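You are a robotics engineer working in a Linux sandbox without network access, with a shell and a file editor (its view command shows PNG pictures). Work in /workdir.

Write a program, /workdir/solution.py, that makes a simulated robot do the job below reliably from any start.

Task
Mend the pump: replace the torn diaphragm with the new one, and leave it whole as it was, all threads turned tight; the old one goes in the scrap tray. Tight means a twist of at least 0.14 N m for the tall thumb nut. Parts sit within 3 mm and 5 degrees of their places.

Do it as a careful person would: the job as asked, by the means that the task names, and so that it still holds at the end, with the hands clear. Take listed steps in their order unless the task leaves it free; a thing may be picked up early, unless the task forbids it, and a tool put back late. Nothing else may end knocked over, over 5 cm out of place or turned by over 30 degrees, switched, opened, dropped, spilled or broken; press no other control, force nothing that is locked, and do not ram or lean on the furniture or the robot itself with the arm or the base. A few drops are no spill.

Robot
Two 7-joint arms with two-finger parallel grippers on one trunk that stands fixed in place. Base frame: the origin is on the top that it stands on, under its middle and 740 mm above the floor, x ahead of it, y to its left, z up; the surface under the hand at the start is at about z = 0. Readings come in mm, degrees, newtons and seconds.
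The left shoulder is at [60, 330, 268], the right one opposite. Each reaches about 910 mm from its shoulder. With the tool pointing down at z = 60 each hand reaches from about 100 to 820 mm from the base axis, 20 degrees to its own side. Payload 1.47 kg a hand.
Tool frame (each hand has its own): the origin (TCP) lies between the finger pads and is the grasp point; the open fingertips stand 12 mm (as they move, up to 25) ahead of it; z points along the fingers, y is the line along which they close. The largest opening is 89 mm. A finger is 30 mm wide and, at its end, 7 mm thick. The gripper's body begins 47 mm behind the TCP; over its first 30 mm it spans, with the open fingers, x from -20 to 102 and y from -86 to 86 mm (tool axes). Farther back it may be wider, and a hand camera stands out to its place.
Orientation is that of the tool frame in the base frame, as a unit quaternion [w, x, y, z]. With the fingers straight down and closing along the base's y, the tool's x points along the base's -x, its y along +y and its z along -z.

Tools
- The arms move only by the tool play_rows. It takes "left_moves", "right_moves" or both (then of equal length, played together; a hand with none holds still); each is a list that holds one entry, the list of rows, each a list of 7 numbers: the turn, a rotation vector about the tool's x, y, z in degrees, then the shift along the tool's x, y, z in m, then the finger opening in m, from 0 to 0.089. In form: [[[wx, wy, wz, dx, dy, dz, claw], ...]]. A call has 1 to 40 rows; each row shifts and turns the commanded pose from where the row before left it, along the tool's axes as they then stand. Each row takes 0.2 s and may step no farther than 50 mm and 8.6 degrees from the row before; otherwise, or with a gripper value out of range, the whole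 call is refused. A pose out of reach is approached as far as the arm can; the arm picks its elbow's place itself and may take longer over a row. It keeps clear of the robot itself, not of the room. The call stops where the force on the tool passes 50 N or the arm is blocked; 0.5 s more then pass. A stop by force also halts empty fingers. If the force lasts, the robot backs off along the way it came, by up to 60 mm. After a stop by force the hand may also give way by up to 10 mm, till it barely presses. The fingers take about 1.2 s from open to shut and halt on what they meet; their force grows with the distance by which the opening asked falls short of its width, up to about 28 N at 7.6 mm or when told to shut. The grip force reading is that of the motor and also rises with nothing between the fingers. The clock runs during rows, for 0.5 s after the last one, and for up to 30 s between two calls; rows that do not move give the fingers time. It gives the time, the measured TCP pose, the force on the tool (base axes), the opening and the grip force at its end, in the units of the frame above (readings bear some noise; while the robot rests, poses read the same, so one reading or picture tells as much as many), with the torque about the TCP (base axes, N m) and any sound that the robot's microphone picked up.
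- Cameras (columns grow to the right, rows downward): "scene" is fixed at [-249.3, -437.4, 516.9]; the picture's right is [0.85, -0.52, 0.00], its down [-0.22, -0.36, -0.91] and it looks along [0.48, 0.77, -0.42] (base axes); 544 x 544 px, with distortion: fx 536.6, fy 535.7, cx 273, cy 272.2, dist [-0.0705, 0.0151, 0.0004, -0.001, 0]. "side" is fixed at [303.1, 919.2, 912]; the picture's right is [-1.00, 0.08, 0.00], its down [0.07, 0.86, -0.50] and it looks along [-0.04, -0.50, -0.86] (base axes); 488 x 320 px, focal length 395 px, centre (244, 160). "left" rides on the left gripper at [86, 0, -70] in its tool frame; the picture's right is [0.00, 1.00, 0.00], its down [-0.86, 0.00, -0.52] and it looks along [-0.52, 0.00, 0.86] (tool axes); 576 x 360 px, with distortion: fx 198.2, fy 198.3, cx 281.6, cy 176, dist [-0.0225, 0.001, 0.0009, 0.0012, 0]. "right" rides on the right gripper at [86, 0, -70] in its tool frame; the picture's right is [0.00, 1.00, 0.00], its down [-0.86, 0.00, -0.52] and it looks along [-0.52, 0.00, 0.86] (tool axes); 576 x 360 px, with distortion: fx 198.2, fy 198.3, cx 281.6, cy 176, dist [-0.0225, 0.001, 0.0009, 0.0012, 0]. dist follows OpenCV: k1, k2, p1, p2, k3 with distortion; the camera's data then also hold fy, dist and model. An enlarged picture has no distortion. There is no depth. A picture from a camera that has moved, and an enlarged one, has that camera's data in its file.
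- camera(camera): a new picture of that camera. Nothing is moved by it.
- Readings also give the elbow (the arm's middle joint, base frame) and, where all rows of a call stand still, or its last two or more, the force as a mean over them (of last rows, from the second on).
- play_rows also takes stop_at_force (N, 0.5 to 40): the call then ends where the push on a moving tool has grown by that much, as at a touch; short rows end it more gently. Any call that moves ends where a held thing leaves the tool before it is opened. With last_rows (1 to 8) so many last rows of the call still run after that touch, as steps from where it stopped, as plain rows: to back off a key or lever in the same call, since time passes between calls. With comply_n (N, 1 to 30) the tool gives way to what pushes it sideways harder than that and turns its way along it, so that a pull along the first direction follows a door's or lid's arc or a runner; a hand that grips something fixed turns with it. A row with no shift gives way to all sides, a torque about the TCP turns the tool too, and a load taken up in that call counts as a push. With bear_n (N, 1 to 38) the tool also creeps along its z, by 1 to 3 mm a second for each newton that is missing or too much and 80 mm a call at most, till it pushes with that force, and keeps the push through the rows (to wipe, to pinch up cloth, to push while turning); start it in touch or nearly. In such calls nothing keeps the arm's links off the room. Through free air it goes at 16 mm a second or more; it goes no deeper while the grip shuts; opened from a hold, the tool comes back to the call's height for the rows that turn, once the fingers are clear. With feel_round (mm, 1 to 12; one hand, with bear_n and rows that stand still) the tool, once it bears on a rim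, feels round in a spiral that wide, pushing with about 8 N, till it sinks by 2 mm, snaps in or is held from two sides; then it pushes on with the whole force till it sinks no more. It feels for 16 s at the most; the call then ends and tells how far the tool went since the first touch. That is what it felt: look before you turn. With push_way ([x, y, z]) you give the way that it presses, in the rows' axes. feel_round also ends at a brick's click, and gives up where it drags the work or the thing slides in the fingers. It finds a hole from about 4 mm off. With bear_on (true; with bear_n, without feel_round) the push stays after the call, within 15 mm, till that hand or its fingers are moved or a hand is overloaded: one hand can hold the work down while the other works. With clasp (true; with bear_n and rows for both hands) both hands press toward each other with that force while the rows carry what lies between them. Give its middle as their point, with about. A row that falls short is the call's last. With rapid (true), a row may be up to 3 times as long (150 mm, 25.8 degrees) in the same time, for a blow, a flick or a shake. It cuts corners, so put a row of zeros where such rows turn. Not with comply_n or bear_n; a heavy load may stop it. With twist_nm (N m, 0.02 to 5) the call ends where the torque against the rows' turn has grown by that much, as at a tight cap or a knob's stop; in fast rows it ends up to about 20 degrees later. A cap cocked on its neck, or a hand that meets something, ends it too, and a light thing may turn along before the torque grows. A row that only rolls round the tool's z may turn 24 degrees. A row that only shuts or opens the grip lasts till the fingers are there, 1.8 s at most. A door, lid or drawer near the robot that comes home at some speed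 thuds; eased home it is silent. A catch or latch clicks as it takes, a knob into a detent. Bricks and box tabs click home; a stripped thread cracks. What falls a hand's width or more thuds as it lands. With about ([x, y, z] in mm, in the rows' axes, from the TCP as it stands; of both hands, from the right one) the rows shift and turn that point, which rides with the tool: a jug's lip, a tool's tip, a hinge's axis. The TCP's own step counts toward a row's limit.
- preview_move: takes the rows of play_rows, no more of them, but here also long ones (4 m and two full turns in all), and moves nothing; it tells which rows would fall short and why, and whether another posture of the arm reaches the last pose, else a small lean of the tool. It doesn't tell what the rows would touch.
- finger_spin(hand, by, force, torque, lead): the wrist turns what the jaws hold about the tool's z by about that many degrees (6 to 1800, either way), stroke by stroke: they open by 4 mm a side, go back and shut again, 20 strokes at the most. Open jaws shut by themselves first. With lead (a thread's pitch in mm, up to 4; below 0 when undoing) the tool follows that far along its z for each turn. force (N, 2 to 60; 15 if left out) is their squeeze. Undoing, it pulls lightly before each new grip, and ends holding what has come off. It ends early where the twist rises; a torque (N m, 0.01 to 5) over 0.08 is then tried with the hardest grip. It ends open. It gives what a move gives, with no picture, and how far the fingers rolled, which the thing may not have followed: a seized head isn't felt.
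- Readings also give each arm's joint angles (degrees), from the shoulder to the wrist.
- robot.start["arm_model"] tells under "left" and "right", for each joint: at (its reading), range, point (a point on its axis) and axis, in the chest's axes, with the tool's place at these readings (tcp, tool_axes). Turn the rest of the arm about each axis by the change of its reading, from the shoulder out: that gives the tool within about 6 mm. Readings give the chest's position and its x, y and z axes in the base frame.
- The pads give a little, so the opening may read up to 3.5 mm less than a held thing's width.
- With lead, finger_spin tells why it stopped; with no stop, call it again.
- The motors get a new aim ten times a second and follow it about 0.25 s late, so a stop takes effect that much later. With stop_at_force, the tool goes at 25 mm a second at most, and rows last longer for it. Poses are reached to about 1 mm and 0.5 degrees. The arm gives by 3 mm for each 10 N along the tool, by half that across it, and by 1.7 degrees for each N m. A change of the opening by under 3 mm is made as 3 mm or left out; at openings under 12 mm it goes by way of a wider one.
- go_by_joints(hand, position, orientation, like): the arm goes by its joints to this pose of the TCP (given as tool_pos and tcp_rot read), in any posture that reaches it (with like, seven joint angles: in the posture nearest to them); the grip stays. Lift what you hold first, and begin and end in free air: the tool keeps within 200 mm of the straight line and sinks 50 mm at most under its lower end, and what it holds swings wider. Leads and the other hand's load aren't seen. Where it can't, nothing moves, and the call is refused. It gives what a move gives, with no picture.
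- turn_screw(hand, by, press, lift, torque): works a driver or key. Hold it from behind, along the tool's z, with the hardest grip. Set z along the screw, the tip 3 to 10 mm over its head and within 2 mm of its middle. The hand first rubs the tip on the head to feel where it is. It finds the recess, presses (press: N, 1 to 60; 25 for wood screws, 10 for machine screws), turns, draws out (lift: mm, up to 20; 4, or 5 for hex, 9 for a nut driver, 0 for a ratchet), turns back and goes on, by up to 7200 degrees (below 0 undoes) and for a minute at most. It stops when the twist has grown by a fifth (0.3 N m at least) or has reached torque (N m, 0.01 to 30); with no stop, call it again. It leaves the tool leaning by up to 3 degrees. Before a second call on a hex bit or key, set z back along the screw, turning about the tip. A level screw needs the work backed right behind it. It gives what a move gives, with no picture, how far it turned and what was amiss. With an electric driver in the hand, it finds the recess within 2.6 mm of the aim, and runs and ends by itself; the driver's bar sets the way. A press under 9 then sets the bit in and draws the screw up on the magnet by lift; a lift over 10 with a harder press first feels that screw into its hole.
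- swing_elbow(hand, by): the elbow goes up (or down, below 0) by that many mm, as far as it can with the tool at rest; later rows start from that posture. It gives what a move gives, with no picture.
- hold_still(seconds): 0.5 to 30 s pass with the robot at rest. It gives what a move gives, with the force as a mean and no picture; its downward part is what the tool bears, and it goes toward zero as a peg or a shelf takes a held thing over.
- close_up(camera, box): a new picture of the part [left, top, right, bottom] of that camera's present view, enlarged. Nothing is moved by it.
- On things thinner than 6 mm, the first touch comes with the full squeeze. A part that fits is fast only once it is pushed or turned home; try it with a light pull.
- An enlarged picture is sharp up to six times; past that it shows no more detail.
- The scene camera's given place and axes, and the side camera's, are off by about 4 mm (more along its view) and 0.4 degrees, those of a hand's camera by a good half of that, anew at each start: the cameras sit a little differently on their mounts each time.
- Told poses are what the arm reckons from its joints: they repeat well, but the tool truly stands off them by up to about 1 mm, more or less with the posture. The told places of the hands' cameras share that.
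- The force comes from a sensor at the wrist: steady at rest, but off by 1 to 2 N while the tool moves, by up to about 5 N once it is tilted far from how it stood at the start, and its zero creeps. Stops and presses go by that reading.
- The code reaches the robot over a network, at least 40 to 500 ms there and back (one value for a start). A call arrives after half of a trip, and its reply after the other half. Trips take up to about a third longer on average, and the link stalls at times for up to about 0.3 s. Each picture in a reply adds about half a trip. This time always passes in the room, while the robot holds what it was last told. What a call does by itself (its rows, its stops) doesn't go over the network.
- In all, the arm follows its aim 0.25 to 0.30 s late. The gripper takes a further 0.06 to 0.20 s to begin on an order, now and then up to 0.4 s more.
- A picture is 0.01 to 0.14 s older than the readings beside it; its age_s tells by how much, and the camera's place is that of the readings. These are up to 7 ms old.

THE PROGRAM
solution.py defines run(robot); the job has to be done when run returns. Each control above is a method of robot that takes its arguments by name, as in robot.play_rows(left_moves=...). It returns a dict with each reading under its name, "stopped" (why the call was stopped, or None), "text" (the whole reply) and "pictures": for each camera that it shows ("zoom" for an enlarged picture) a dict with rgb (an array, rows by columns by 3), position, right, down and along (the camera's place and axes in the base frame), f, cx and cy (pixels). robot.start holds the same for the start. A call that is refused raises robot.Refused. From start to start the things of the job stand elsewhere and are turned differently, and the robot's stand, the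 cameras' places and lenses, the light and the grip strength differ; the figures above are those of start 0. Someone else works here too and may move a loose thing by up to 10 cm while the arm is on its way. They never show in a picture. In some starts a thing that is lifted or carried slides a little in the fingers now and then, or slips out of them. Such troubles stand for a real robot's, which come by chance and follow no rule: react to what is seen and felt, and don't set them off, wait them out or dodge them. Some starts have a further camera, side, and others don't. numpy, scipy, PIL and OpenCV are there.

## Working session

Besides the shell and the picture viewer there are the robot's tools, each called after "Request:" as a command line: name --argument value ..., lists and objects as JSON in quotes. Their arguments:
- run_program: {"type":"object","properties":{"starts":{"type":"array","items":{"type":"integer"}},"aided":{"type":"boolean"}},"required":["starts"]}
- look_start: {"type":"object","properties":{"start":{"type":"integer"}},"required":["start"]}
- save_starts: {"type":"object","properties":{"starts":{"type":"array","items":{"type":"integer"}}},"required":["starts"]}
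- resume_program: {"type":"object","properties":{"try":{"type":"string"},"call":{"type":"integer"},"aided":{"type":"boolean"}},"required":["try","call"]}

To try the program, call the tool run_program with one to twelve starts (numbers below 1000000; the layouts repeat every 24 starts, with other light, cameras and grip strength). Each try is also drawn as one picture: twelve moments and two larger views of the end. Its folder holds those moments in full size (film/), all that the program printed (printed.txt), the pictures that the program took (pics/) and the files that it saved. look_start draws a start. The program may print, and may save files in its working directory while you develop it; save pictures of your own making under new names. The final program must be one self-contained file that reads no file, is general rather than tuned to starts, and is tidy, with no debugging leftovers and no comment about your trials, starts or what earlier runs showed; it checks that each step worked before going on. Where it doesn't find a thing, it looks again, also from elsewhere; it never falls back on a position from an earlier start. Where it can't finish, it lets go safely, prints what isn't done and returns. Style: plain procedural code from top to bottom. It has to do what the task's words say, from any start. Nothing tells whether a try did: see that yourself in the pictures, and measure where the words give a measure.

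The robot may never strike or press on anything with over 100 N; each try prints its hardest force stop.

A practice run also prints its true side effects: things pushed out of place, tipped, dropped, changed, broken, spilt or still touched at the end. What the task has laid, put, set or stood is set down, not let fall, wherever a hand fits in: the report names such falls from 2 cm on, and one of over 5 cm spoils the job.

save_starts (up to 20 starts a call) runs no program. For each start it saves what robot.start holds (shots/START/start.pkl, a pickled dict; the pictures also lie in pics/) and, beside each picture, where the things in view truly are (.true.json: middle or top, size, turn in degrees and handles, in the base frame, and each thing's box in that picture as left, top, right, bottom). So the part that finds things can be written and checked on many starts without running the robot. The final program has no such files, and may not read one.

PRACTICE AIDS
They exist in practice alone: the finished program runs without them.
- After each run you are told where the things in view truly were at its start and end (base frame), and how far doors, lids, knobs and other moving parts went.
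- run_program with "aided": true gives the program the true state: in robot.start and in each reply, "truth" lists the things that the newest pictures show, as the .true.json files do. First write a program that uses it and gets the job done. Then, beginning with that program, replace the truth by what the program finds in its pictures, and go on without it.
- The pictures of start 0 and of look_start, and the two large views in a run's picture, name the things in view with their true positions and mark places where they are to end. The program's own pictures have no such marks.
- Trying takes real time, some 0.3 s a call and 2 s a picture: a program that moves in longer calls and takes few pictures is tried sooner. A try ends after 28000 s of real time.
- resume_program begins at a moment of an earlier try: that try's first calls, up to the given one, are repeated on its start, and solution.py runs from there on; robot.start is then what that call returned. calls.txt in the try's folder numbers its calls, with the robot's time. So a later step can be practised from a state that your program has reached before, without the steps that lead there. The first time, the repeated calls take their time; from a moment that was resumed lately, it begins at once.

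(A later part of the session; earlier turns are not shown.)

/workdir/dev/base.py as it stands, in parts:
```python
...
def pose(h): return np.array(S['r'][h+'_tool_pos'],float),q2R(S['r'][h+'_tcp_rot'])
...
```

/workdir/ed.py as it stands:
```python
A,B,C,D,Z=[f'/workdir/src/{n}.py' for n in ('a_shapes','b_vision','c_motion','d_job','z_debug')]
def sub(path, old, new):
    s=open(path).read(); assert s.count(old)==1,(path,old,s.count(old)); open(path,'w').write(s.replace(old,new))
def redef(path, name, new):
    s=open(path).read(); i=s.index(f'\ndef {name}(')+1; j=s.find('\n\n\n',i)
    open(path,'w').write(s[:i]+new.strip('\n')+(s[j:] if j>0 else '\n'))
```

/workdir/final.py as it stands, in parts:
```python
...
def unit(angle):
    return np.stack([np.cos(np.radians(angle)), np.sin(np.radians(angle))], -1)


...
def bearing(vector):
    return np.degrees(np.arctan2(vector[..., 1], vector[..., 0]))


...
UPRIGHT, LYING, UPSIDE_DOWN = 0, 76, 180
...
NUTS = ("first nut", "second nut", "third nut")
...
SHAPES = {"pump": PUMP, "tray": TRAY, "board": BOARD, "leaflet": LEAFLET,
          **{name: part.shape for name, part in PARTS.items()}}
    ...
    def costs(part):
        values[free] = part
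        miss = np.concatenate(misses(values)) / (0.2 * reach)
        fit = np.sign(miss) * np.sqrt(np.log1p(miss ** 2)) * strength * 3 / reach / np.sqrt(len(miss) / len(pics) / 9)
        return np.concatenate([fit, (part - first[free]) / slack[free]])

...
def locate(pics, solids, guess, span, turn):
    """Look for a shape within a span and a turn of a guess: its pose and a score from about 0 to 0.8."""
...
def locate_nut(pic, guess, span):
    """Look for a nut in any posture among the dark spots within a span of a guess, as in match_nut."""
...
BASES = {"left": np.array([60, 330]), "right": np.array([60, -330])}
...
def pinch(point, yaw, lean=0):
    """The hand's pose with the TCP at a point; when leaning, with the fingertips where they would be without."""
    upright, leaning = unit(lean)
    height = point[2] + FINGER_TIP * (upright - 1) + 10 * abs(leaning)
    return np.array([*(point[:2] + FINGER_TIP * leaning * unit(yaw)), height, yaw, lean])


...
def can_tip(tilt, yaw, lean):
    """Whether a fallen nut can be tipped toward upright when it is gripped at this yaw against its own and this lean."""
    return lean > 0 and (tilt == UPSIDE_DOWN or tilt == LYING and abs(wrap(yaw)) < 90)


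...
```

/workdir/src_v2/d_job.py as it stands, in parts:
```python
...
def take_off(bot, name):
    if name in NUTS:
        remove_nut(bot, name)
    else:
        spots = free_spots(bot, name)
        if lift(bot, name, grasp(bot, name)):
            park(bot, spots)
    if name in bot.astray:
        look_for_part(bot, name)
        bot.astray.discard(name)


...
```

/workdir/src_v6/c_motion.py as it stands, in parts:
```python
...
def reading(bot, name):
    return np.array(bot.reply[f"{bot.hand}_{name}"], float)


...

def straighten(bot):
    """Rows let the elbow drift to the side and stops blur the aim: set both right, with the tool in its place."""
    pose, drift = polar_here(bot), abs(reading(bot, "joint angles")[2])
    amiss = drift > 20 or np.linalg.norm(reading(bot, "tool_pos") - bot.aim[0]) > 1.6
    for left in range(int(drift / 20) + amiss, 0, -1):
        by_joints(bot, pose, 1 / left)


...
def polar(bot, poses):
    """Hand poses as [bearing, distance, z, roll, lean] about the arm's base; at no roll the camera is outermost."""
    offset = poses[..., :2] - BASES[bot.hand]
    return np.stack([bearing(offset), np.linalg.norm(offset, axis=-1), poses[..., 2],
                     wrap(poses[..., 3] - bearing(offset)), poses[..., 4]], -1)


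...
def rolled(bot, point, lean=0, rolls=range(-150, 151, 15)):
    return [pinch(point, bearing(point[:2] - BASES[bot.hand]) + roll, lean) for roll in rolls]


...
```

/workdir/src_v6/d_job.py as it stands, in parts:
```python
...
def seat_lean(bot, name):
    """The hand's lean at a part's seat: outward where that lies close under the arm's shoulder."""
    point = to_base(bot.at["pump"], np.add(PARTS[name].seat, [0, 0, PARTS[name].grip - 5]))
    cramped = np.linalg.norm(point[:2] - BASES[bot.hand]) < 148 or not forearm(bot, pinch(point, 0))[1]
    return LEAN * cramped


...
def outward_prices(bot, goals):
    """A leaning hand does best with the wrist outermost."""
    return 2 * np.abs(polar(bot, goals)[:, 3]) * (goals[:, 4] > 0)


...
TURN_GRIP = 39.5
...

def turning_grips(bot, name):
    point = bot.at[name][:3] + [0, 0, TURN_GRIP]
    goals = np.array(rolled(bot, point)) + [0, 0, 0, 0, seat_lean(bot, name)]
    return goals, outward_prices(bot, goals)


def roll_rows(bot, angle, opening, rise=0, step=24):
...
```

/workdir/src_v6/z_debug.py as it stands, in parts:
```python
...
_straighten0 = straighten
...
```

Request:
run_program --starts '[2501,2503,2505,2506,2508,2511,2512,2517,2522,2523,2525,2535]' --aided true

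```text
start 2501: the program ran to its end; ended at 1113 s after 593 calls; force stops 0; side effects: none; picture: runs/029_start2501/film.png
truly, at the start (base frame, mm): vacuum pump middle [147.0, -99.0, 78.0], turned 80.0 degrees; new diaphragm middle [198.0, 96.0, 25.0], turned 81.0 degrees; valve plate middle [157.0, -40.0, 119.0], turned 80.0 degrees; pump head middle [159.0, -33.0, 139.0], turned 80.0 degrees; tall thumb nut middle [119.0, -33.0, 154.0], turned 80.0 degrees; tall thumb nut middle [167.0, -78.0, 154.0], turned 80.0 degrees; tall thumb nut middle [180.0, -8.0, 154.0], turned 80.0 degrees; scrap top [231.0, -621.0, 4.0], turned 75.0 degrees; spares board middle [198.0, 96.0, 9.0], turned 81.0 degrees; scrap tray middle [231.0, -621.0, 13.0], turned 75.0 degrees
truly, at the end (base frame, mm): vacuum pump middle [147.0, -99.0, 78.0], turned 80.0 degrees; new diaphragm middle [157.0, -39.0, 107.0], turned 73.0 degrees; valve plate middle [158.0, -40.0, 119.0], turned 80.0 degrees; pump head middle [158.0, -33.0, 139.0], turned 80.0 degrees; tall thumb nut middle [119.0, -33.0, 154.0], turned 123.0 degrees; tall thumb nut middle [167.0, -78.0, 154.0], turned -1.0 degrees; tall thumb nut middle [180.0, -8.0, 154.0], turned -37.0 degrees; torn diaphragm middle [232.0, -623.0, 11.0], turned -45.0 degrees; scrap top [231.0, -621.0, 4.0], turned 75.0 degrees; spares board middle [198.0, 96.0, 9.0], turned 81.0 degrees
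The pump is mended and the torn diaphragm lies in the scrap tray.

start 2503: the program ran to its end; ended at 980 s after 518 calls; force stops 0; side effects: none; picture: runs/029_start2503/film.png
truly, at the start (base frame, mm): vacuum pump middle [200.0, -106.0, 78.0], turned 23.0 degrees; new diaphragm middle [252.0, 225.0, 25.0], turned 89.0 degrees; valve plate middle [255.0, -83.0, 119.0], turned 23.0 degrees; pump head middle [262.0, -80.0, 139.0], turned 23.0 degrees; tall thumb nut middle [240.0, -47.0, 154.0], turned 23.0 degrees; tall thumb nut middle [229.0, -112.0, 154.0], turned 23.0 degrees; tall thumb nut middle [294.0, -84.0, 154.0], turned 23.0 degrees; scrap top [291.0, -503.0, 4.0], turned 90.0 degrees; scrap tray middle [291.0, -503.0, 13.0], turned 90.0 degrees; spares board middle [252.0, 225.0, 9.0], turned 89.0 degrees
truly, at the end (base frame, mm): vacuum pump middle [200.0, -106.0, 78.0], turned 23.0 degrees; new diaphragm middle [254.0, -82.0, 107.0], turned 71.0 degrees; valve plate middle [255.0, -83.0, 119.0], turned 23.0 degrees; pump head middle [262.0, -80.0, 139.0], turned 22.0 degrees; tall thumb nut middle [240.0, -46.0, 154.0], turned 95.0 degrees; tall thumb nut middle [229.0, -111.0, 154.0], turned -146.0 degrees; tall thumb nut middle [294.0, -84.0, 154.0], turned -161.0 degrees; torn diaphragm middle [293.0, -504.0, 11.0], turned -69.0 degrees; scrap top [291.0, -503.0, 4.0], turned 90.0 degrees
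The pump is mended and the torn diaphragm lies in the scrap tray.

start 2505: the program ran to its end; ended at 1148 s after 608 calls; force stops 0; side effects: none; picture: runs/029_start2505/film.png
truly, at the start (base frame, mm): vacuum pump middle [255.0, 211.0, 78.0], turned -146.0 degrees; new diaphragm middle [-163.0, 8.0, 25.0], turned -159.0 degrees; valve plate middle [205.0, 177.0, 119.0], turned -146.0 degrees; pump head middle [199.0, 173.0, 139.0], turned -146.0 degrees; tall thumb nut middle [227.0, 145.0, 154.0], turned -146.0 degrees; tall thumb nut middle [225.0, 210.0, 154.0], turned -146.0 degrees; tall thumb nut middle [166.0, 171.0, 154.0], turned -146.0 degrees; scrap top [361.0, 568.0, 4.0], turned -153.0 degrees; pump leaflet middle [384.0, 7.0, 133.0], turned -135.0 degrees; scrap tray middle [361.0, 568.0, 13.0], turned -153.0 degrees
truly, at the end (base frame, mm): vacuum pump middle [254.0, 208.0, 78.0], turned -148.0 degrees; new diaphragm middle [203.0, 175.0, 107.0], turned 177.0 degrees; valve plate middle [203.0, 176.0, 119.0], turned -149.0 degrees; pump head middle [197.0, 172.0, 139.0], turned -149.0 degrees; tall thumb nut middle [224.0, 143.0, 154.0], turned -48.0 degrees; tall thumb nut middle [224.0, 209.0, 154.0], turned 87.0 degrees; tall thumb nut middle [164.0, 171.0, 154.0], turned 5.0 degrees; torn diaphragm middle [361.0, 572.0, 11.0], turned -65.0 degrees; scrap top [361.0, 569.0, 4.0], turned -153.0 degrees; pump leaflet middle [384.0, 7.0, 133.0], turned -135.0 degrees
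The pump is mended and the torn diaphragm lies in the scrap tray.

start 2506: the program ran to its end; ended at 1018 s after 473 calls; force stops 0; side effects: none; picture: runs/029_start2506/film.png
truly, at the start (base frame, mm): vacuum pump middle [221.0, 83.0, 78.0], turned -111.0 degrees; new diaphragm middle [78.0, -144.0, 25.0], turned -66.0 degrees; valve plate middle [199.0, 28.0, 119.0], turned -111.0 degrees; pump head middle [197.0, 21.0, 139.0], turned -111.0 degrees; tall thumb nut middle [236.0, 13.0, 154.0], turned -111.0 degrees; tall thumb nut middle [197.0, 66.0, 154.0], turned -111.0 degrees; tall thumb nut middle [171.0, 1.0, 154.0], turned -111.0 degrees; scrap top [10.0, 572.0, 4.0], turned -119.0 degrees; pump leaflet middle [477.0, 286.0, 133.0], turned -94.0 degrees
truly, at the end (base frame, mm): vacuum pump middle [221.0, 84.0, 78.0], turned -112.0 degrees; new diaphragm middle [198.0, 28.0, 107.0], turned -19.0 degrees; valve plate middle [198.0, 28.0, 119.0], turned -111.0 degrees; pump head middle [196.0, 21.0, 139.0], turned -112.0 degrees; tall thumb nut middle [235.0, 13.0, 154.0], turned 77.0 degrees; tall thumb nut middle [196.0, 67.0, 154.0], turned 41.0 degrees; tall thumb nut middle [170.0, 1.0, 154.0], turned 34.0 degrees; torn diaphragm middle [8.0, 574.0, 11.0], turned 56.0 degrees; scrap top [10.0, 572.0, 4.0], turned -119.0 degrees; spares board middle [78.0, -144.0, 9.0], turned -66.0 degrees; pump leaflet middle [477.0, 286.0, 133.0], turned -94.0 degrees
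The pump is mended and the torn diaphragm lies in the scrap tray.

start 2508: the program ran to its end; ended at 939 s after 439 calls; force stops 0; side effects: none; picture: runs/029_start2508/film.png
truly, at the start (base frame, mm): vacuum pump middle [320.0, 357.0, 78.0], turned -81.0 degrees; new diaphragm middle [-131.0, 109.0, 25.0], turned -137.0 degrees; valve plate middle [330.0, 298.0, 119.0], turned -81.0 degrees; pump head middle [331.0, 291.0, 139.0], turned -81.0 degrees; tall thumb nut middle [368.0, 304.0, 154.0], turned -81.0 degrees; tall thumb nut middle [308.0, 330.0, 154.0], turned -81.0 degrees; tall thumb nut middle [319.0, 261.0, 154.0], turned -81.0 degrees; scrap top [469.0, 595.0, 4.0], turned -149.0 degrees; pump leaflet middle [391.0, 56.0, 133.0], turned -138.0 degrees; scrap tray middle [469.0, 595.0, 13.0], turned -149.0 degrees
truly, at the end (base frame, mm): vacuum pump middle [320.0, 358.0, 78.0], turned -81.0 degrees; new diaphragm middle [331.0, 298.0, 107.0], turned -16.0 degrees; valve plate middle [330.0, 298.0, 119.0], turned -81.0 degrees; pump head middle [331.0, 292.0, 139.0], turned -81.0 degrees; tall thumb nut middle [368.0, 305.0, 154.0], turned 63.0 degrees; tall thumb nut middle [308.0, 331.0, 154.0], turned 64.0 degrees; tall thumb nut middle [319.0, 261.0, 154.0], turned 126.0 degrees; torn diaphragm middle [468.0, 597.0, 11.0], turned -40.0 degrees; scrap top [469.0, 595.0, 4.0], turned -149.0 degrees; pump leaflet middle [391.0, 56.0, 133.0], turned -138.0 degrees; scrap tray middle [469.0, 595.0, 13.0], turned -149.0 degrees
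The pump is mended and the torn diaphragm lies in the scrap tray.

start 2511: the program ran to its end; ended at 946 s after 488 calls; force stops 0; side effects: none; picture: runs/029_start2511/film.png
truly, at the start (base frame, mm): vacuum pump middle [157.0, -141.0, 78.0], turned 84.0 degrees; new diaphragm middle [254.0, 185.0, 25.0], turned 112.0 degrees; valve plate middle [164.0, -82.0, 119.0], turned 84.0 degrees; pump head middle [165.0, -74.0, 139.0], turned 84.0 degrees; tall thumb nut middle [125.0, -77.0, 154.0], turned 84.0 degrees; tall thumb nut middle [176.0, -119.0, 154.0], turned 84.0 degrees; tall thumb nut middle [184.0, -48.0, 154.0], turned 84.0 degrees; scrap top [133.0, -488.0, 4.0], turned 57.0 degrees; spares board middle [254.0, 185.0, 9.0], turned 112.0 degrees; scrap tray middle [133.0, -488.0, 13.0], turned 57.0 degrees
truly, at the end (base frame, mm): vacuum pump middle [157.0, -141.0, 78.0], turned 84.0 degrees; new diaphragm middle [162.0, -81.0, 107.0], turned 131.0 degrees; valve plate middle [162.0, -81.0, 119.0], turned 84.0 degrees; pump head middle [163.0, -74.0, 139.0], turned 84.0 degrees; tall thumb nut middle [124.0, -77.0, 154.0], turned -10.0 degrees; tall thumb nut middle [176.0, -118.0, 154.0], turned -83.0 degrees; tall thumb nut middle [183.0, -48.0, 154.0], turned -111.0 degrees; torn diaphragm middle [129.0, -507.0, 11.0], turned -72.0 degrees; scrap top [134.0, -489.0, 4.0], turned 57.0 degrees
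The pump is mended and the torn diaphragm lies in the scrap tray.

start 2512: the program ran to its end; ended at 994 s after 534 calls; force stops 0; side effects: none; picture: runs/029_start2512/film.png
truly, at the start (base frame, mm): vacuum pump middle [175.0, -153.0, 78.0], turned 106.0 degrees; new diaphragm middle [158.0, 155.0, 25.0], turned 108.0 degrees; valve plate middle [159.0, -95.0, 119.0], turned 106.0 degrees; pump head middle [157.0, -88.0, 139.0], turned 106.0 degrees; tall thumb nut middle [121.0, -105.0, 154.0], turned 106.0 degrees; tall thumb nut middle [184.0, -125.0, 154.0], turned 106.0 degrees; tall thumb nut middle [165.0, -56.0, 154.0], turned 106.0 degrees; scrap top [199.0, -583.0, 4.0], turned 92.0 degrees; spares board middle [158.0, 155.0, 9.0], turned 108.0 degrees; scrap tray middle [199.0, -583.0, 13.0], turned 92.0 degrees
truly, at the end (base frame, mm): vacuum pump middle [175.0, -153.0, 78.0], turned 106.0 degrees; new diaphragm middle [159.0, -94.0, 107.0], turned 89.0 degrees; valve plate middle [159.0, -95.0, 119.0], turned 106.0 degrees; pump head middle [158.0, -88.0, 139.0], turned 106.0 degrees; tall thumb nut middle [121.0, -105.0, 154.0], turned 25.0 degrees; tall thumb nut middle [184.0, -125.0, 154.0], turned 16.0 degrees; tall thumb nut middle [165.0, -56.0, 154.0], turned -64.0 degrees; torn diaphragm middle [197.0, -584.0, 11.0], turned -18.0 degrees; scrap top [199.0, -583.0, 4.0], turned 92.0 degrees; spares board middle [158.0, 155.0, 9.0], turned 108.0 degrees
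The pump is mended and the torn diaphragm lies in the scrap tray.

start 2517: the program ran to its end; ended at 1074 s after 502 calls; force stops 0; side effects: none; picture: runs/029_start2517/film.png
truly, at the start (base frame, mm): vacuum pump middle [199.0, -86.0, 78.0], turned 159.0 degrees; new diaphragm middle [257.0, 187.0, 25.0], turned 113.0 degrees; valve plate middle [143.0, -64.0, 119.0], turned 159.0 degrees; pump head middle [136.0, -61.0, 139.0], turned 159.0 degrees; tall thumb nut middle [129.0, -100.0, 154.0], turned 159.0 degrees; tall thumb nut middle [182.0, -61.0, 154.0], turned 159.0 degrees; tall thumb nut middle [116.0, -35.0, 154.0], turned 159.0 degrees; scrap top [188.0, -613.0, 4.0], turned 113.0 degrees; spares board middle [257.0, 187.0, 9.0], turned 113.0 degrees
truly, at the end (base frame, mm): vacuum pump middle [199.0, -86.0, 78.0], turned 159.0 degrees; new diaphragm middle [143.0, -63.0, 107.0], turned 114.0 degrees; valve plate middle [143.0, -63.0, 119.0], turned 159.0 degrees; pump head middle [136.0, -62.0, 139.0], turned 159.0 degrees; tall thumb nut middle [129.0, -100.0, 154.0], turned 55.0 degrees; tall thumb nut middle [182.0, -61.0, 154.0], turned -63.0 degrees; tall thumb nut middle [116.0, -36.0, 154.0], turned -18.0 degrees; torn diaphragm middle [188.0, -613.0, 11.0], turned 23.0 degrees; scrap top [188.0, -613.0, 4.0], turned 113.0 degrees; spares board middle [257.0, 188.0, 9.0], turned 113.0 degrees
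The pump is mended and the torn diaphragm lies in the scrap tray.

start 2522: the program ran to its end; ended at 986 s after 476 calls; force stops 0; side effects: none; picture: runs/029_start2522/film.png
truly, at the start (base frame, mm): vacuum pump middle [233.0, 275.0, 78.0], turned 66.0 degrees; new diaphragm middle [283.0, 522.0, 25.0], turned 99.0 degrees; valve plate middle [257.0, 329.0, 119.0], turned 66.0 degrees; pump head middle [260.0, 336.0, 139.0], turned 66.0 degrees; tall thumb nut middle [222.0, 345.0, 154.0], turned 66.0 degrees; tall thumb nut middle [258.0, 290.0, 154.0], turned 66.0 degrees; tall thumb nut middle [287.0, 355.0, 154.0], turned 66.0 degrees; scrap top [302.0, -192.0, 4.0], turned 80.0 degrees; spares board middle [283.0, 522.0, 9.0], turned 99.0 degrees; scrap tray middle [302.0, -192.0, 13.0], turned 80.0 degrees
truly, at the end (base frame, mm): vacuum pump middle [233.0, 275.0, 78.0], turned 66.0 degrees; new diaphragm middle [258.0, 330.0, 107.0], turned 46.0 degrees; valve plate middle [258.0, 330.0, 119.0], turned 66.0 degrees; pump head middle [261.0, 336.0, 139.0], turned 66.0 degrees; tall thumb nut middle [222.0, 345.0, 154.0], turned -113.0 degrees; tall thumb nut middle [258.0, 290.0, 154.0], turned -173.0 degrees; tall thumb nut middle [287.0, 355.0, 154.0], turned -66.0 degrees; torn diaphragm middle [302.0, -192.0, 11.0], turned 8.0 degrees; scrap top [302.0, -192.0, 4.0], turned 80.0 degrees; spares board middle [284.0, 522.0, 9.0], turned 99.0 degrees
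The pump is mended and the torn diaphragm lies in the scrap tray.

start 2523: the program ran to its end; ended at 1315 s after 501 calls; force stops 0; side effects: none; picture: runs/029_start2523/film.png
truly, at the start (base frame, mm): vacuum pump middle [196.0, 204.0, 78.0], turned -177.0 degrees; new diaphragm middle [-137.0, 106.0, 25.0], turned -118.0 degrees; valve plate middle [136.0, 201.0, 119.0], turned -177.0 degrees; pump head middle [129.0, 201.0, 139.0], turned -177.0 degrees; tall thumb nut middle [138.0, 162.0, 154.0], turned -177.0 degrees; tall thumb nut middle [171.0, 219.0, 154.0], turned -177.0 degrees; tall thumb nut middle [100.0, 216.0, 154.0], turned -177.0 degrees; scrap top [429.0, 645.0, 4.0], turned -122.0 degrees; pump leaflet middle [428.0, 41.0, 133.0], turned -139.0 degrees; scrap tray middle [429.0, 645.0, 13.0], turned -122.0 degrees
truly, at the end (base frame, mm): vacuum pump middle [196.0, 203.0, 78.0], turned -177.0 degrees; new diaphragm middle [136.0, 200.0, 107.0], turned -40.0 degrees; valve plate middle [136.0, 200.0, 119.0], turned -176.0 degrees; pump head middle [128.0, 201.0, 139.0], turned -177.0 degrees; tall thumb nut middle [138.0, 161.0, 154.0], turned -20.0 degrees; tall thumb nut middle [170.0, 219.0, 154.0], turned 17.0 degrees; tall thumb nut middle [100.0, 215.0, 154.0], turned 105.0 degrees; torn diaphragm middle [427.0, 645.0, 11.0], turned -74.0 degrees; scrap top [430.0, 645.0, 4.0], turned -122.0 degrees; spares board middle [-137.0, 106.0, 9.0], turned -118.0 degrees; pump leaflet middle [428.0, 41.0, 133.0], turned -139.0 degrees
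The pump is mended and the torn diaphragm lies in the scrap tray.

start 2525: the program ran to its end; ended at 1244 s after 563 calls; force stops 0; side effects: none; picture: runs/029_start2525/film.png
truly, at the start (base frame, mm): vacuum pump middle [147.0, -99.0, 78.0], turned 80.0 degrees; new diaphragm middle [198.0, 96.0, 25.0], turned 81.0 degrees; valve plate middle [157.0, -40.0, 119.0], turned 80.0 degrees; pump head middle [159.0, -33.0, 139.0], turned 80.0 degrees; tall thumb nut middle [119.0, -33.0, 154.0], turned 80.0 degrees; tall thumb nut middle [167.0, -78.0, 154.0], turned 80.0 degrees; tall thumb nut middle [180.0, -8.0, 154.0], turned 80.0 degrees; scrap top [231.0, -621.0, 4.0], turned 75.0 degrees; spares board middle [198.0, 96.0, 9.0], turned 81.0 degrees; scrap tray middle [231.0, -621.0, 13.0], turned 75.0 degrees
truly, at the end (base frame, mm): vacuum pump middle [147.0, -99.0, 78.0], turned 80.0 degrees; new diaphragm middle [158.0, -39.0, 107.0], turned 73.0 degrees; valve plate middle [158.0, -39.0, 119.0], turned 80.0 degrees; pump head middle [160.0, -32.0, 139.0], turned 79.0 degrees; tall thumb nut middle [119.0, -33.0, 154.0], turned 112.0 degrees; tall thumb nut middle [167.0, -78.0, 154.0], turned -103.0 degrees; tall thumb nut middle [180.0, -8.0, 154.0], turned 27.0 degrees; torn diaphragm middle [232.0, -620.0, 11.0], turned -46.0 degrees; scrap top [231.0, -621.0, 4.0], turned 75.0 degrees; spares board middle [198.0, 97.0, 9.0], turned 81.0 degrees
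The pump is mended and the torn diaphragm lies in the scrap tray.

start 2535: the program ran to its end; ended at 909 s after 496 calls; force stops 0; side effects: none; picture: runs/029_start2535/film.png
truly, at the start (base frame, mm): vacuum pump middle [157.0, -141.0, 78.0], turned 84.0 degrees; new diaphragm middle [254.0, 185.0, 25.0], turned 112.0 degrees; valve plate middle [164.0, -82.0, 119.0], turned 84.0 degrees; pump head middle [165.0, -74.0, 139.0], turned 84.0 degrees; tall thumb nut middle [125.0, -77.0, 154.0], turned 84.0 degrees; tall thumb nut middle [176.0, -119.0, 154.0], turned 84.0 degrees; tall thumb nut middle [184.0, -48.0, 154.0], turned 84.0 degrees; scrap top [133.0, -488.0, 4.0], turned 57.0 degrees; scrap tray middle [133.0, -488.0, 13.0], turned 57.0 degrees; spares board middle [254.0, 185.0, 9.0], turned 112.0 degrees
truly, at the end (base frame, mm): vacuum pump middle [157.0, -141.0, 78.0], turned 84.0 degrees; new diaphragm middle [163.0, -82.0, 107.0], turned 132.0 degrees; valve plate middle [164.0, -82.0, 119.0], turned 84.0 degrees; pump head middle [165.0, -74.0, 139.0], turned 84.0 degrees; tall thumb nut middle [125.0, -78.0, 154.0], turned -113.0 degrees; tall thumb nut middle [176.0, -119.0, 154.0], turned -79.0 degrees; tall thumb nut middle [184.0, -48.0, 154.0], turned -81.0 degrees; torn diaphragm middle [130.0, -510.0, 11.0], turned -71.0 degrees; scrap top [134.0, -488.0, 4.0], turned 57.0 degrees
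The pump is mended and the torn diaphragm lies in the scrap tray.
```

```bash
cd /workdir && python3 side.py 029; awk 'length>120{print FILENAME": "FNR": "length}' src/a_shapes.py src/b_vision.py src/c_motion.py src/d_job.py; python3 -m pyflakes final.py 2>&1 | head; cat build.sh
```

```text
029_start2501 5 lost 2 blocked 0 short 0 unscrew 3 fasten 3 insert 8 look 5
029_start2503 7 lost 0 blocked 0 short 0 unscrew 3 fasten 3 insert 6 look 4
029_start2505 9 lost 0 blocked 0 short 1 unscrew 3 fasten 3 insert 7 look 4 vacuum pu [-1. -3. -2.]
029_start2506 10 lost 0 blocked 0 short 0 unscrew 3 fasten 3 insert 6 look 3
029_start2508 12 lost 0 blocked 0 short 0 unscrew 3 fasten 3 insert 6 look 3
029_start2511 15 lost 2 blocked 0 short 0 unscrew 3 fasten 3 insert 6 look 5
029_start2512 16 lost 0 blocked 0 short 1 unscrew 3 fasten 3 insert 6 look 3
029_start2517 21 lost 0 blocked 1 short 0 unscrew 3 fasten 3 insert 6 look 3 pump leaf [-16.   5.  -2.]
029_start2522 2 lost 1 blocked 0 short 0 unscrew 3 fasten 3 insert 6 look 4
029_start2523 3 lost 0 blocked 0 short 0 unscrew 3 fasten 3 insert 6 look 3
029_start2525 5 lost 1 blocked 0 short 0 unscrew 3 fasten 3 insert 7 look 4
029_start2535 15 lost 0 blocked 0 short 0 unscrew 3 fasten 3 insert 6 look 3
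src/b_vision.py: 145: 126
src/c_motion.py: 210: 123
src/c_motion.py: 257: 121
src/c_motion.py: 322: 122
src/d_job.py: 182: 122
src/d_job.py: 193: 122
src/d_job.py: 200: 124
src/d_job.py: 279: 121
src/d_job.py: 298: 127
src/d_job.py: 307: 125
src/d_job.py: 653: 121
python3.13: No module named pyflakes
#!/bin/sh
cd /workdir
cat src/a_shapes.py src/b_vision.py src/c_motion.py src/d_job.py > final.py
if [ "$1" = final ]; then cp final.py solution.py; else cat final.py src/z_debug.py > solution.py; fi
python3 -m py_compile solution.py && (python3 -m pyflakes final.py 2>/dev/null; wc -l final.py)
```

```bash
cd /workdir && grep -n "blocked\|passed its" -B10 -A12 runs/029_start2517/log.txt | sed 's/  */ /g' | cut -c1-220 | head -40; grep -n "pump leaf" runs/029_start2517/log.txt | sed 's/  */ /g' | sed 's/TRUTH.*\((.pump leaf[^)]*)\).*/\1/' | cut -c1-200; grep "spot_in" runs/029_start2517/log.txt
```

```text
51- 122.2 look_for -> True 
52- 122.2 get_ready -> None cpu9.5
53- 122.2 > take_off first nut
54- 122.2 > unscrew first nut
55- 127.4 STRAIGHT -25 -> [-71. -29. -1. 153. -1. 57. -92.]
56- 135.2 STRAIGHT 22 -> [ 6. -54. -1. 166. -1. 68. -89.]
57- 140.8 approach <(21, 5)> 24 <(21,)> False -> [128.31 -99.77 180.45 163.47 0. ] 
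58- 140.8 pic call 92 at [128.4 -99.8 204.9] roll 90 elb 92
59- 140.8 refine [142.69 -63.3 -0.05 158.47] -> ([143.19 -63.12 0.18 158.4 ], 0.81) 
60- 144.4 lower [128.76 -99.57 180.68 163.39 0. ] 5 -> 180.70 
61: 148.1 STOP row 9 (right hand): the arm was blocked; the commanded pose is now the measured [128.5 -99.8 180.5] F [ 0.3 -0.1 0. ] T 0.0 w 31.6
62- 148.1 straddle first nut 1 -> (240, -210.00) 
63- 210.8 TURNED 6.67 dev 0.8 J [ 5. -82. 50. 156. 50. 96. 68.]
64- 214.5 unscrew -> None cpu1.0
65- 214.5 > pick_up first nut
66- 220.0 approach <(6, 5)> 30 [0. 0. 0. 0. 0. 0.] False -> [128.76 -99.57 173.18 453.4 0. ] 
67- 222.8 STRAIGHT 34 -> [ 72. -48. 1. 159. 1. 69. -21.]
68- 222.8 pic call 116 at [128.8 -99.7 203. ] roll 20 elb 5 TRUTH [('tall thum', [129.0, -100.0, 160.0], 9.0, 0), ('pump leaf', [-187.0, -313.0, 133.0], 69.0, 0)]
69- 222.8 refine [143.19 -63.12 0.18 158.4 ] -> ([142.5 -63.1 0.15 158.35], 0.83) 
70- 227.1 lower [128.04 -99.54 173.15 453.35 0. ] 5 -> 173.20 
71- 230.3 lower [128.04 -99.54 182.15 453.35 0. ] 5 -> 182.10 
72- 231.9 pick_up -> True 
73- 231.9 > park
13: 47.4 pic call 30 at [ -70.2 -220.1 469.5] roll -135 elb 28 ('pump leaf', [-171.0, -318.0, 133.0], 71.0, 0)
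68: 222.8 pic call 116 at [128.8 -99.7 203. ] roll 20 elb 5 ('pump leaf', [-187.0, -313.0, 133.0], 69.0, 0)
  27.9    spot_in_views 10 -> [140. -70.   0. 160.] 
  27.9    spot_in_views 10 -> [ 190. -610.    0.  296.] 
  57.3    spot_in_views 14 <(11,)> -> [-192. -304.    0.  418.] 
  57.3    spot_in_views 7 -> [256. 186.   0. 112.] 
```

```bash
cd /workdir && for d in runs/029_*; do s=${d##*start}; echo -n "$s L$((s%24)): "; grep TURNED $d/log.txt | sed 's/.*J \[ *//; s/\]//' | awk '{printf "(%d,%d) ", $2, $3}'; grep "straddle" $d/log.txt | sed 's/.*-> (//; s/)//; s/cpu.*//; s/\.00//; s/ //g' | tr '\n' ' '; echo; done
```

```text
2501 L5: (-40,39) (-40,19) (-26,34) (-32,-15) (-40,-18) (-22,-16) 240,-209.97 240,-75 240,-135.02 -240,180 -240,105.03 -240,104.99 
2503 L7: (-30,37) (-48,38) (-23,12) (-23,1) (-40,-25) (-24,-23) 240,-225.01 240,-194.98 240,-135.02 -240,90.04 -240,104.98 -240,149.95 
2505 L9: (-61,-42) (-79,-42) (-69,-25) (-48,24) (-60,14) (-69,27) 240,-225.01 240,-135.06 240,-195.01 -240,105.03 -240,44.96 -240,60.01 
2506 L10: (-20,-21) (-37,-28) (-23,-19) (-19,22) (-37,31) (-26,36) 240,-180.03 240,-165.05 240,-104.96 -240,105 -240,119.98 -240,164.95 
2508 L12: (-32,-24) (-48,-23) (-41,-18) (-37,39) (-56,38) (-54,44) 240,-209.97 240,-105.03 240,-74.97 -240,135.03 -240,150.04 -240,179.97 
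2511 L15: (-45,23) (-47,4) (-30,10) (-42,-13) (-48,-17) (-30,-13) 240,-15.02 240,-74.95 240,-15.04 -240,44.98 -240,45 -240,104.97 
2512 L16: (-50,6) (-48,3) (-35,17) (-50,-8) (-48,-13) (-33,-12) 240,-14.98 240,-75.01 240,-104.95 -240,30.02 -240,45 -240,89.96 
2517 L21: (-82,50) (-36,25) (-33,19) (-55,-32) (-39,-34) (-36,-28) 240,-210 240,-135.01 240,-74.98 -240,149.95 -240,149.96 -240,225.03 
2522 L2: (-76,-20) (-66,-28) (-60,-33) (-74,10) (-70,35) (-54,22) 240,-14.98 240,-105.01 240,-74.95 -240,120.01 -240,180.01 -240,105.03 
2523 L3: (-86,-40) (-83,-28) (-74,-2) (-77,35) (-86,32) (-75,6) 240,-225 240,-104.97 112,-56 -240,164.97 -240,195 -112,56 
2525 L5: (-41,42) (-40,21) (-29,39) (-31,-14) (-51,-43) (-23,-24) 240,-224.96 240,-74.97 240,-165.02 -240,180.01 -240,224.99 -240,164.99 
2535 L15: (-62,46) (-58,36) (-36,35) (-42,-8) (-48,-12) (-30,-7) 240,-224.96 240,-164.95 240,-164.97 -240,45.01 -240,45.03 -240,104.96 
```

```bash
cd /workdir && python3 - <<'EOF'
exec(open('/workdir/ed.py').read())
sub(D,'''def turning_grips(bot, name):
    point = bot.at[name][:3] + [0, 0, TURN_GRIP]
    goals = np.array(rolled(bot, point)) + [0, 0, 0, 0, seat_lean(bot, name)]
    return goals, outward_prices(bot, goals)
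''','''def turning_grips(bot, name):
    """Hand poses round a nut's head, with prices. Strokes swing the elbow least if they begin from the middle roll."""
    point = bot.at[name][:3] + [0, 0, TURN_GRIP]
    goals = np.array(rolled(bot, point)) + [0, 0, 0, 0, seat_lean(bot, name)]
    return goals, 2 * np.abs(polar(bot, goals)[:, 3])
''')
sub(C,'def straighten(bot):','def straighten(bot, slack=20):')
sub(C,'amiss = drift > 20 or','amiss = drift > slack or')
sub(D,'''        straighten(bot)
        tilt, place''','''        straighten(bot, 10)
        tilt, place''')
sub(Z,'''def straighten(bot):
    a = reading(bot, 'joint angles')[2]; _straighten0(bot)''','''def straighten(bot, *s):
    a = reading(bot, 'joint angles')[2]; _straighten0(bot, *s)''')
EOF
for x in b_vision.py:145 c_motion.py:210 c_motion.py:257 c_motion.py:322; do sed -n "${x#*:}p" src/${x%:*}; done; awk 'length>120{print FNR": "$0}' src/d_job.py; python3 drops.py 029 | head -30
```

```text
    """Scores of a shape on a grid of places round a guess, with the best yaw at each. Edges weigh so much against colours."""
    points = np.concatenate([BASES[bot.hand] + arm[..., :1] * unit(bearing(flange))[..., None, :], arm[..., 1:] + 268], -1)
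        total = costs[:, None] + np.where(open_way, climb + 50 * (climb > 0) + np.maximum(price[:, None], price), np.inf)
    """Go over the handiest of the goals that the hand can get down to, or just squeeze into. Gives that goal, or None."""
182:         fit = locate_nut(pic, start, span) if name in NUTS else (*locate([pic], SHAPES[name], start, span, turn), UPRIGHT)
193:     """Look from where the hand is for a part that has slipped onto the pump: into its place, short of it or beside it."""
200:         fits.append((*locate([pic], part.shape, start, 20 if rise and name not in NUTS else 4, 10 * bool(part.yaws)), rise))
279:     """Whether a fallen nut can be tipped toward upright when it is gripped at this yaw against its own and this lean."""
298:     return goals, np.array([-2000 - 5 * lean if can_tip(tilt, yaw, lean) else price + (1000 + 5 * abs(lean)) * (lean != suited)
307:     goals = [pinch(pose[:3] + [*(aside * unit(pose[3] + yaw)), height], pose[3] + yaw, lean) for yaw, lean, aside in choices]
654:     """Take a part off the pump and put it on the table. A nut that isn't found is looked for again when it is needed."""
== start2501 The pump is mended and the torn diaphragm lies in the scrap tray.
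  636.6 LOST valve plate [-82, -653, 113] => [([-91, -652, 14], 0)] | picked at 649.6
  660.5 LOST valve plate [258, -414, 126] => [([235, -434, 14], 0)] | picked at 676.6
== start2503 The pump is mended and the torn diaphragm lies in the scrap tray.
== start2505 The pump is mended and the torn diaphragm lies in the scrap tray.
== start2506 The pump is mended and the torn diaphragm lies in the scrap tray.
== start2508 The pump is mended and the torn diaphragm lies in the scrap tray.
== start2511 The pump is mended and the torn diaphragm lies in the scrap tray.
  422.7 LOST pump head [98, -658, 77] => [([103, -669, 18], 0)]   459.4 LOST valve plate [164, -81, 214] => [([163, -82, 119], 0)] | picked at 473.4
== start2512 The pump is mended and the torn diaphragm lies in the scrap tray.
== start2517 The pump is mended and the torn diaphragm lies in the scrap tray.

     148.1 STOP row 9 (right hand): the arm was blocked; the commanded pose is now the measured [128.5 -99.8 180.5] F [ 0.3 -0.1 0. ] T 0.0 w 31.6
== start2522 The pump is mended and the torn diaphragm lies in the scrap tray.
  455.9 LOST pump head [112, 614, 78] => [([136, 590, 18], 0)] | picked at 476.7
== start2523 The pump is mended and the torn diaphragm lies in the scrap tray.
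== start2525 The pump is mended and the torn diaphragm lies in the scrap tray.
  819.0 LOST pump head [82, -598, 111] => [([83, -600, 18], 0)] | picked at 835.4
== start2535 The pump is mended and the torn diaphragm lies in the scrap tray.
```

```bash
cd /workdir && python3 - <<'EOF'
exec(open('/workdir/ed.py').read())
sub(B,'''    """Scores of a shape on a grid of places round a guess, with the best yaw at each. Edges weigh so much against colours."""
''','''    """Scores of a shape on a grid of places round a guess, with the best yaw at each.

    Its edges weigh so much against its colours.
    """
''')
sub(C,'''    points = np.concatenate([BASES[bot.hand] + arm[..., :1] * unit(bearing(flange))[..., None, :], arm[..., 1:] + 268], -1)
''','''    outward = unit(bearing(flange))[..., None, :]
    points = np.concatenate([BASES[bot.hand] + arm[..., :1] * outward, arm[..., 1:] + 268], -1)
''')
sub(C,'''        total = costs[:, None] + np.where(open_way, climb + 50 * (climb > 0) + np.maximum(price[:, None], price), np.inf)
''','''        fare = climb + 50 * (climb > 0) + np.maximum(price[:, None], price)
        total = costs[:, None] + np.where(open_way, fare, np.inf)
''')
sub(C,'''"""Go over the handiest of the goals that the hand can get down to, or just squeeze into. Gives that goal, or None."""''',
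'''"""Go over the handiest of the goals that the hand can get down to, or just squeeze into. Gives it, or None."""''')
sub(D,'''        fit = locate_nut(pic, start, span) if name in NUTS else (*locate([pic], SHAPES[name], start, span, turn), UPRIGHT)
        fits.append((*fit, height))
''','''        if name in NUTS:
            fits.append((*locate_nut(pic, start, span), height))
        else:
            fits.append((*locate([pic], SHAPES[name], start, span, turn), UPRIGHT, height))
''')
sub(D,'''"""Look from where the hand is for a part that has slipped onto the pump: into its place, short of it or beside it."""''',
'''"""Look from where the hand is for a part that has slipped onto the pump: in its place, over it or beside it."""''')
sub(D,'''        fits.append((*locate([pic], part.shape, start, 20 if rise and name not in NUTS else 4, 10 * bool(part.yaws)), rise))
''','''        span = 20 if rise and name not in NUTS else 4
        fits.append((*locate([pic], part.shape, start, span, 10 * bool(part.yaws)), rise))
''')
sub(D,'''"""Whether a fallen nut can be tipped toward upright when it is gripped at this yaw against its own and this lean."""''',
'''"""Whether a fallen nut can be tipped toward upright if gripped at this yaw against its own and this lean."""''')
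sub(D,'''    return goals, np.array([-2000 - 5 * lean if can_tip(tilt, yaw, lean) else price + (1000 + 5 * abs(lean)) * (lean != suited)
                            for (yaw, price), lean in choices])
''','''    prices = [-2000 - 5 * lean if can_tip(tilt, yaw, lean) else price + (1000 + 5 * abs(lean)) * (lean != suited)
              for (yaw, price), lean in choices]
    return goals, np.array(prices)
''')
sub(D,'''    goals = [pinch(pose[:3] + [*(aside * unit(pose[3] + yaw)), height], pose[3] + yaw, lean) for yaw, lean, aside in choices]
''','''    goals = [pinch(pose[:3] + [*(aside * unit(pose[3] + yaw)), height], pose[3] + yaw, lean)
             for yaw, lean, aside in choices]
''')
sub(D,'''"""Take a part off the pump and put it on the table. A nut that isn't found is looked for again when it is needed."""''',
'''"""Take a part off the pump and put it on the table. A nut that isn't found is looked for again when needed."""''')
EOF
./build.sh final; awk 'length>120{print FNR": "$0}' solution.py; cmp final.py solution.py && echo same; rm -rf src_v7; cp -r src src_v7
```

```text
1557 final.py
same
```

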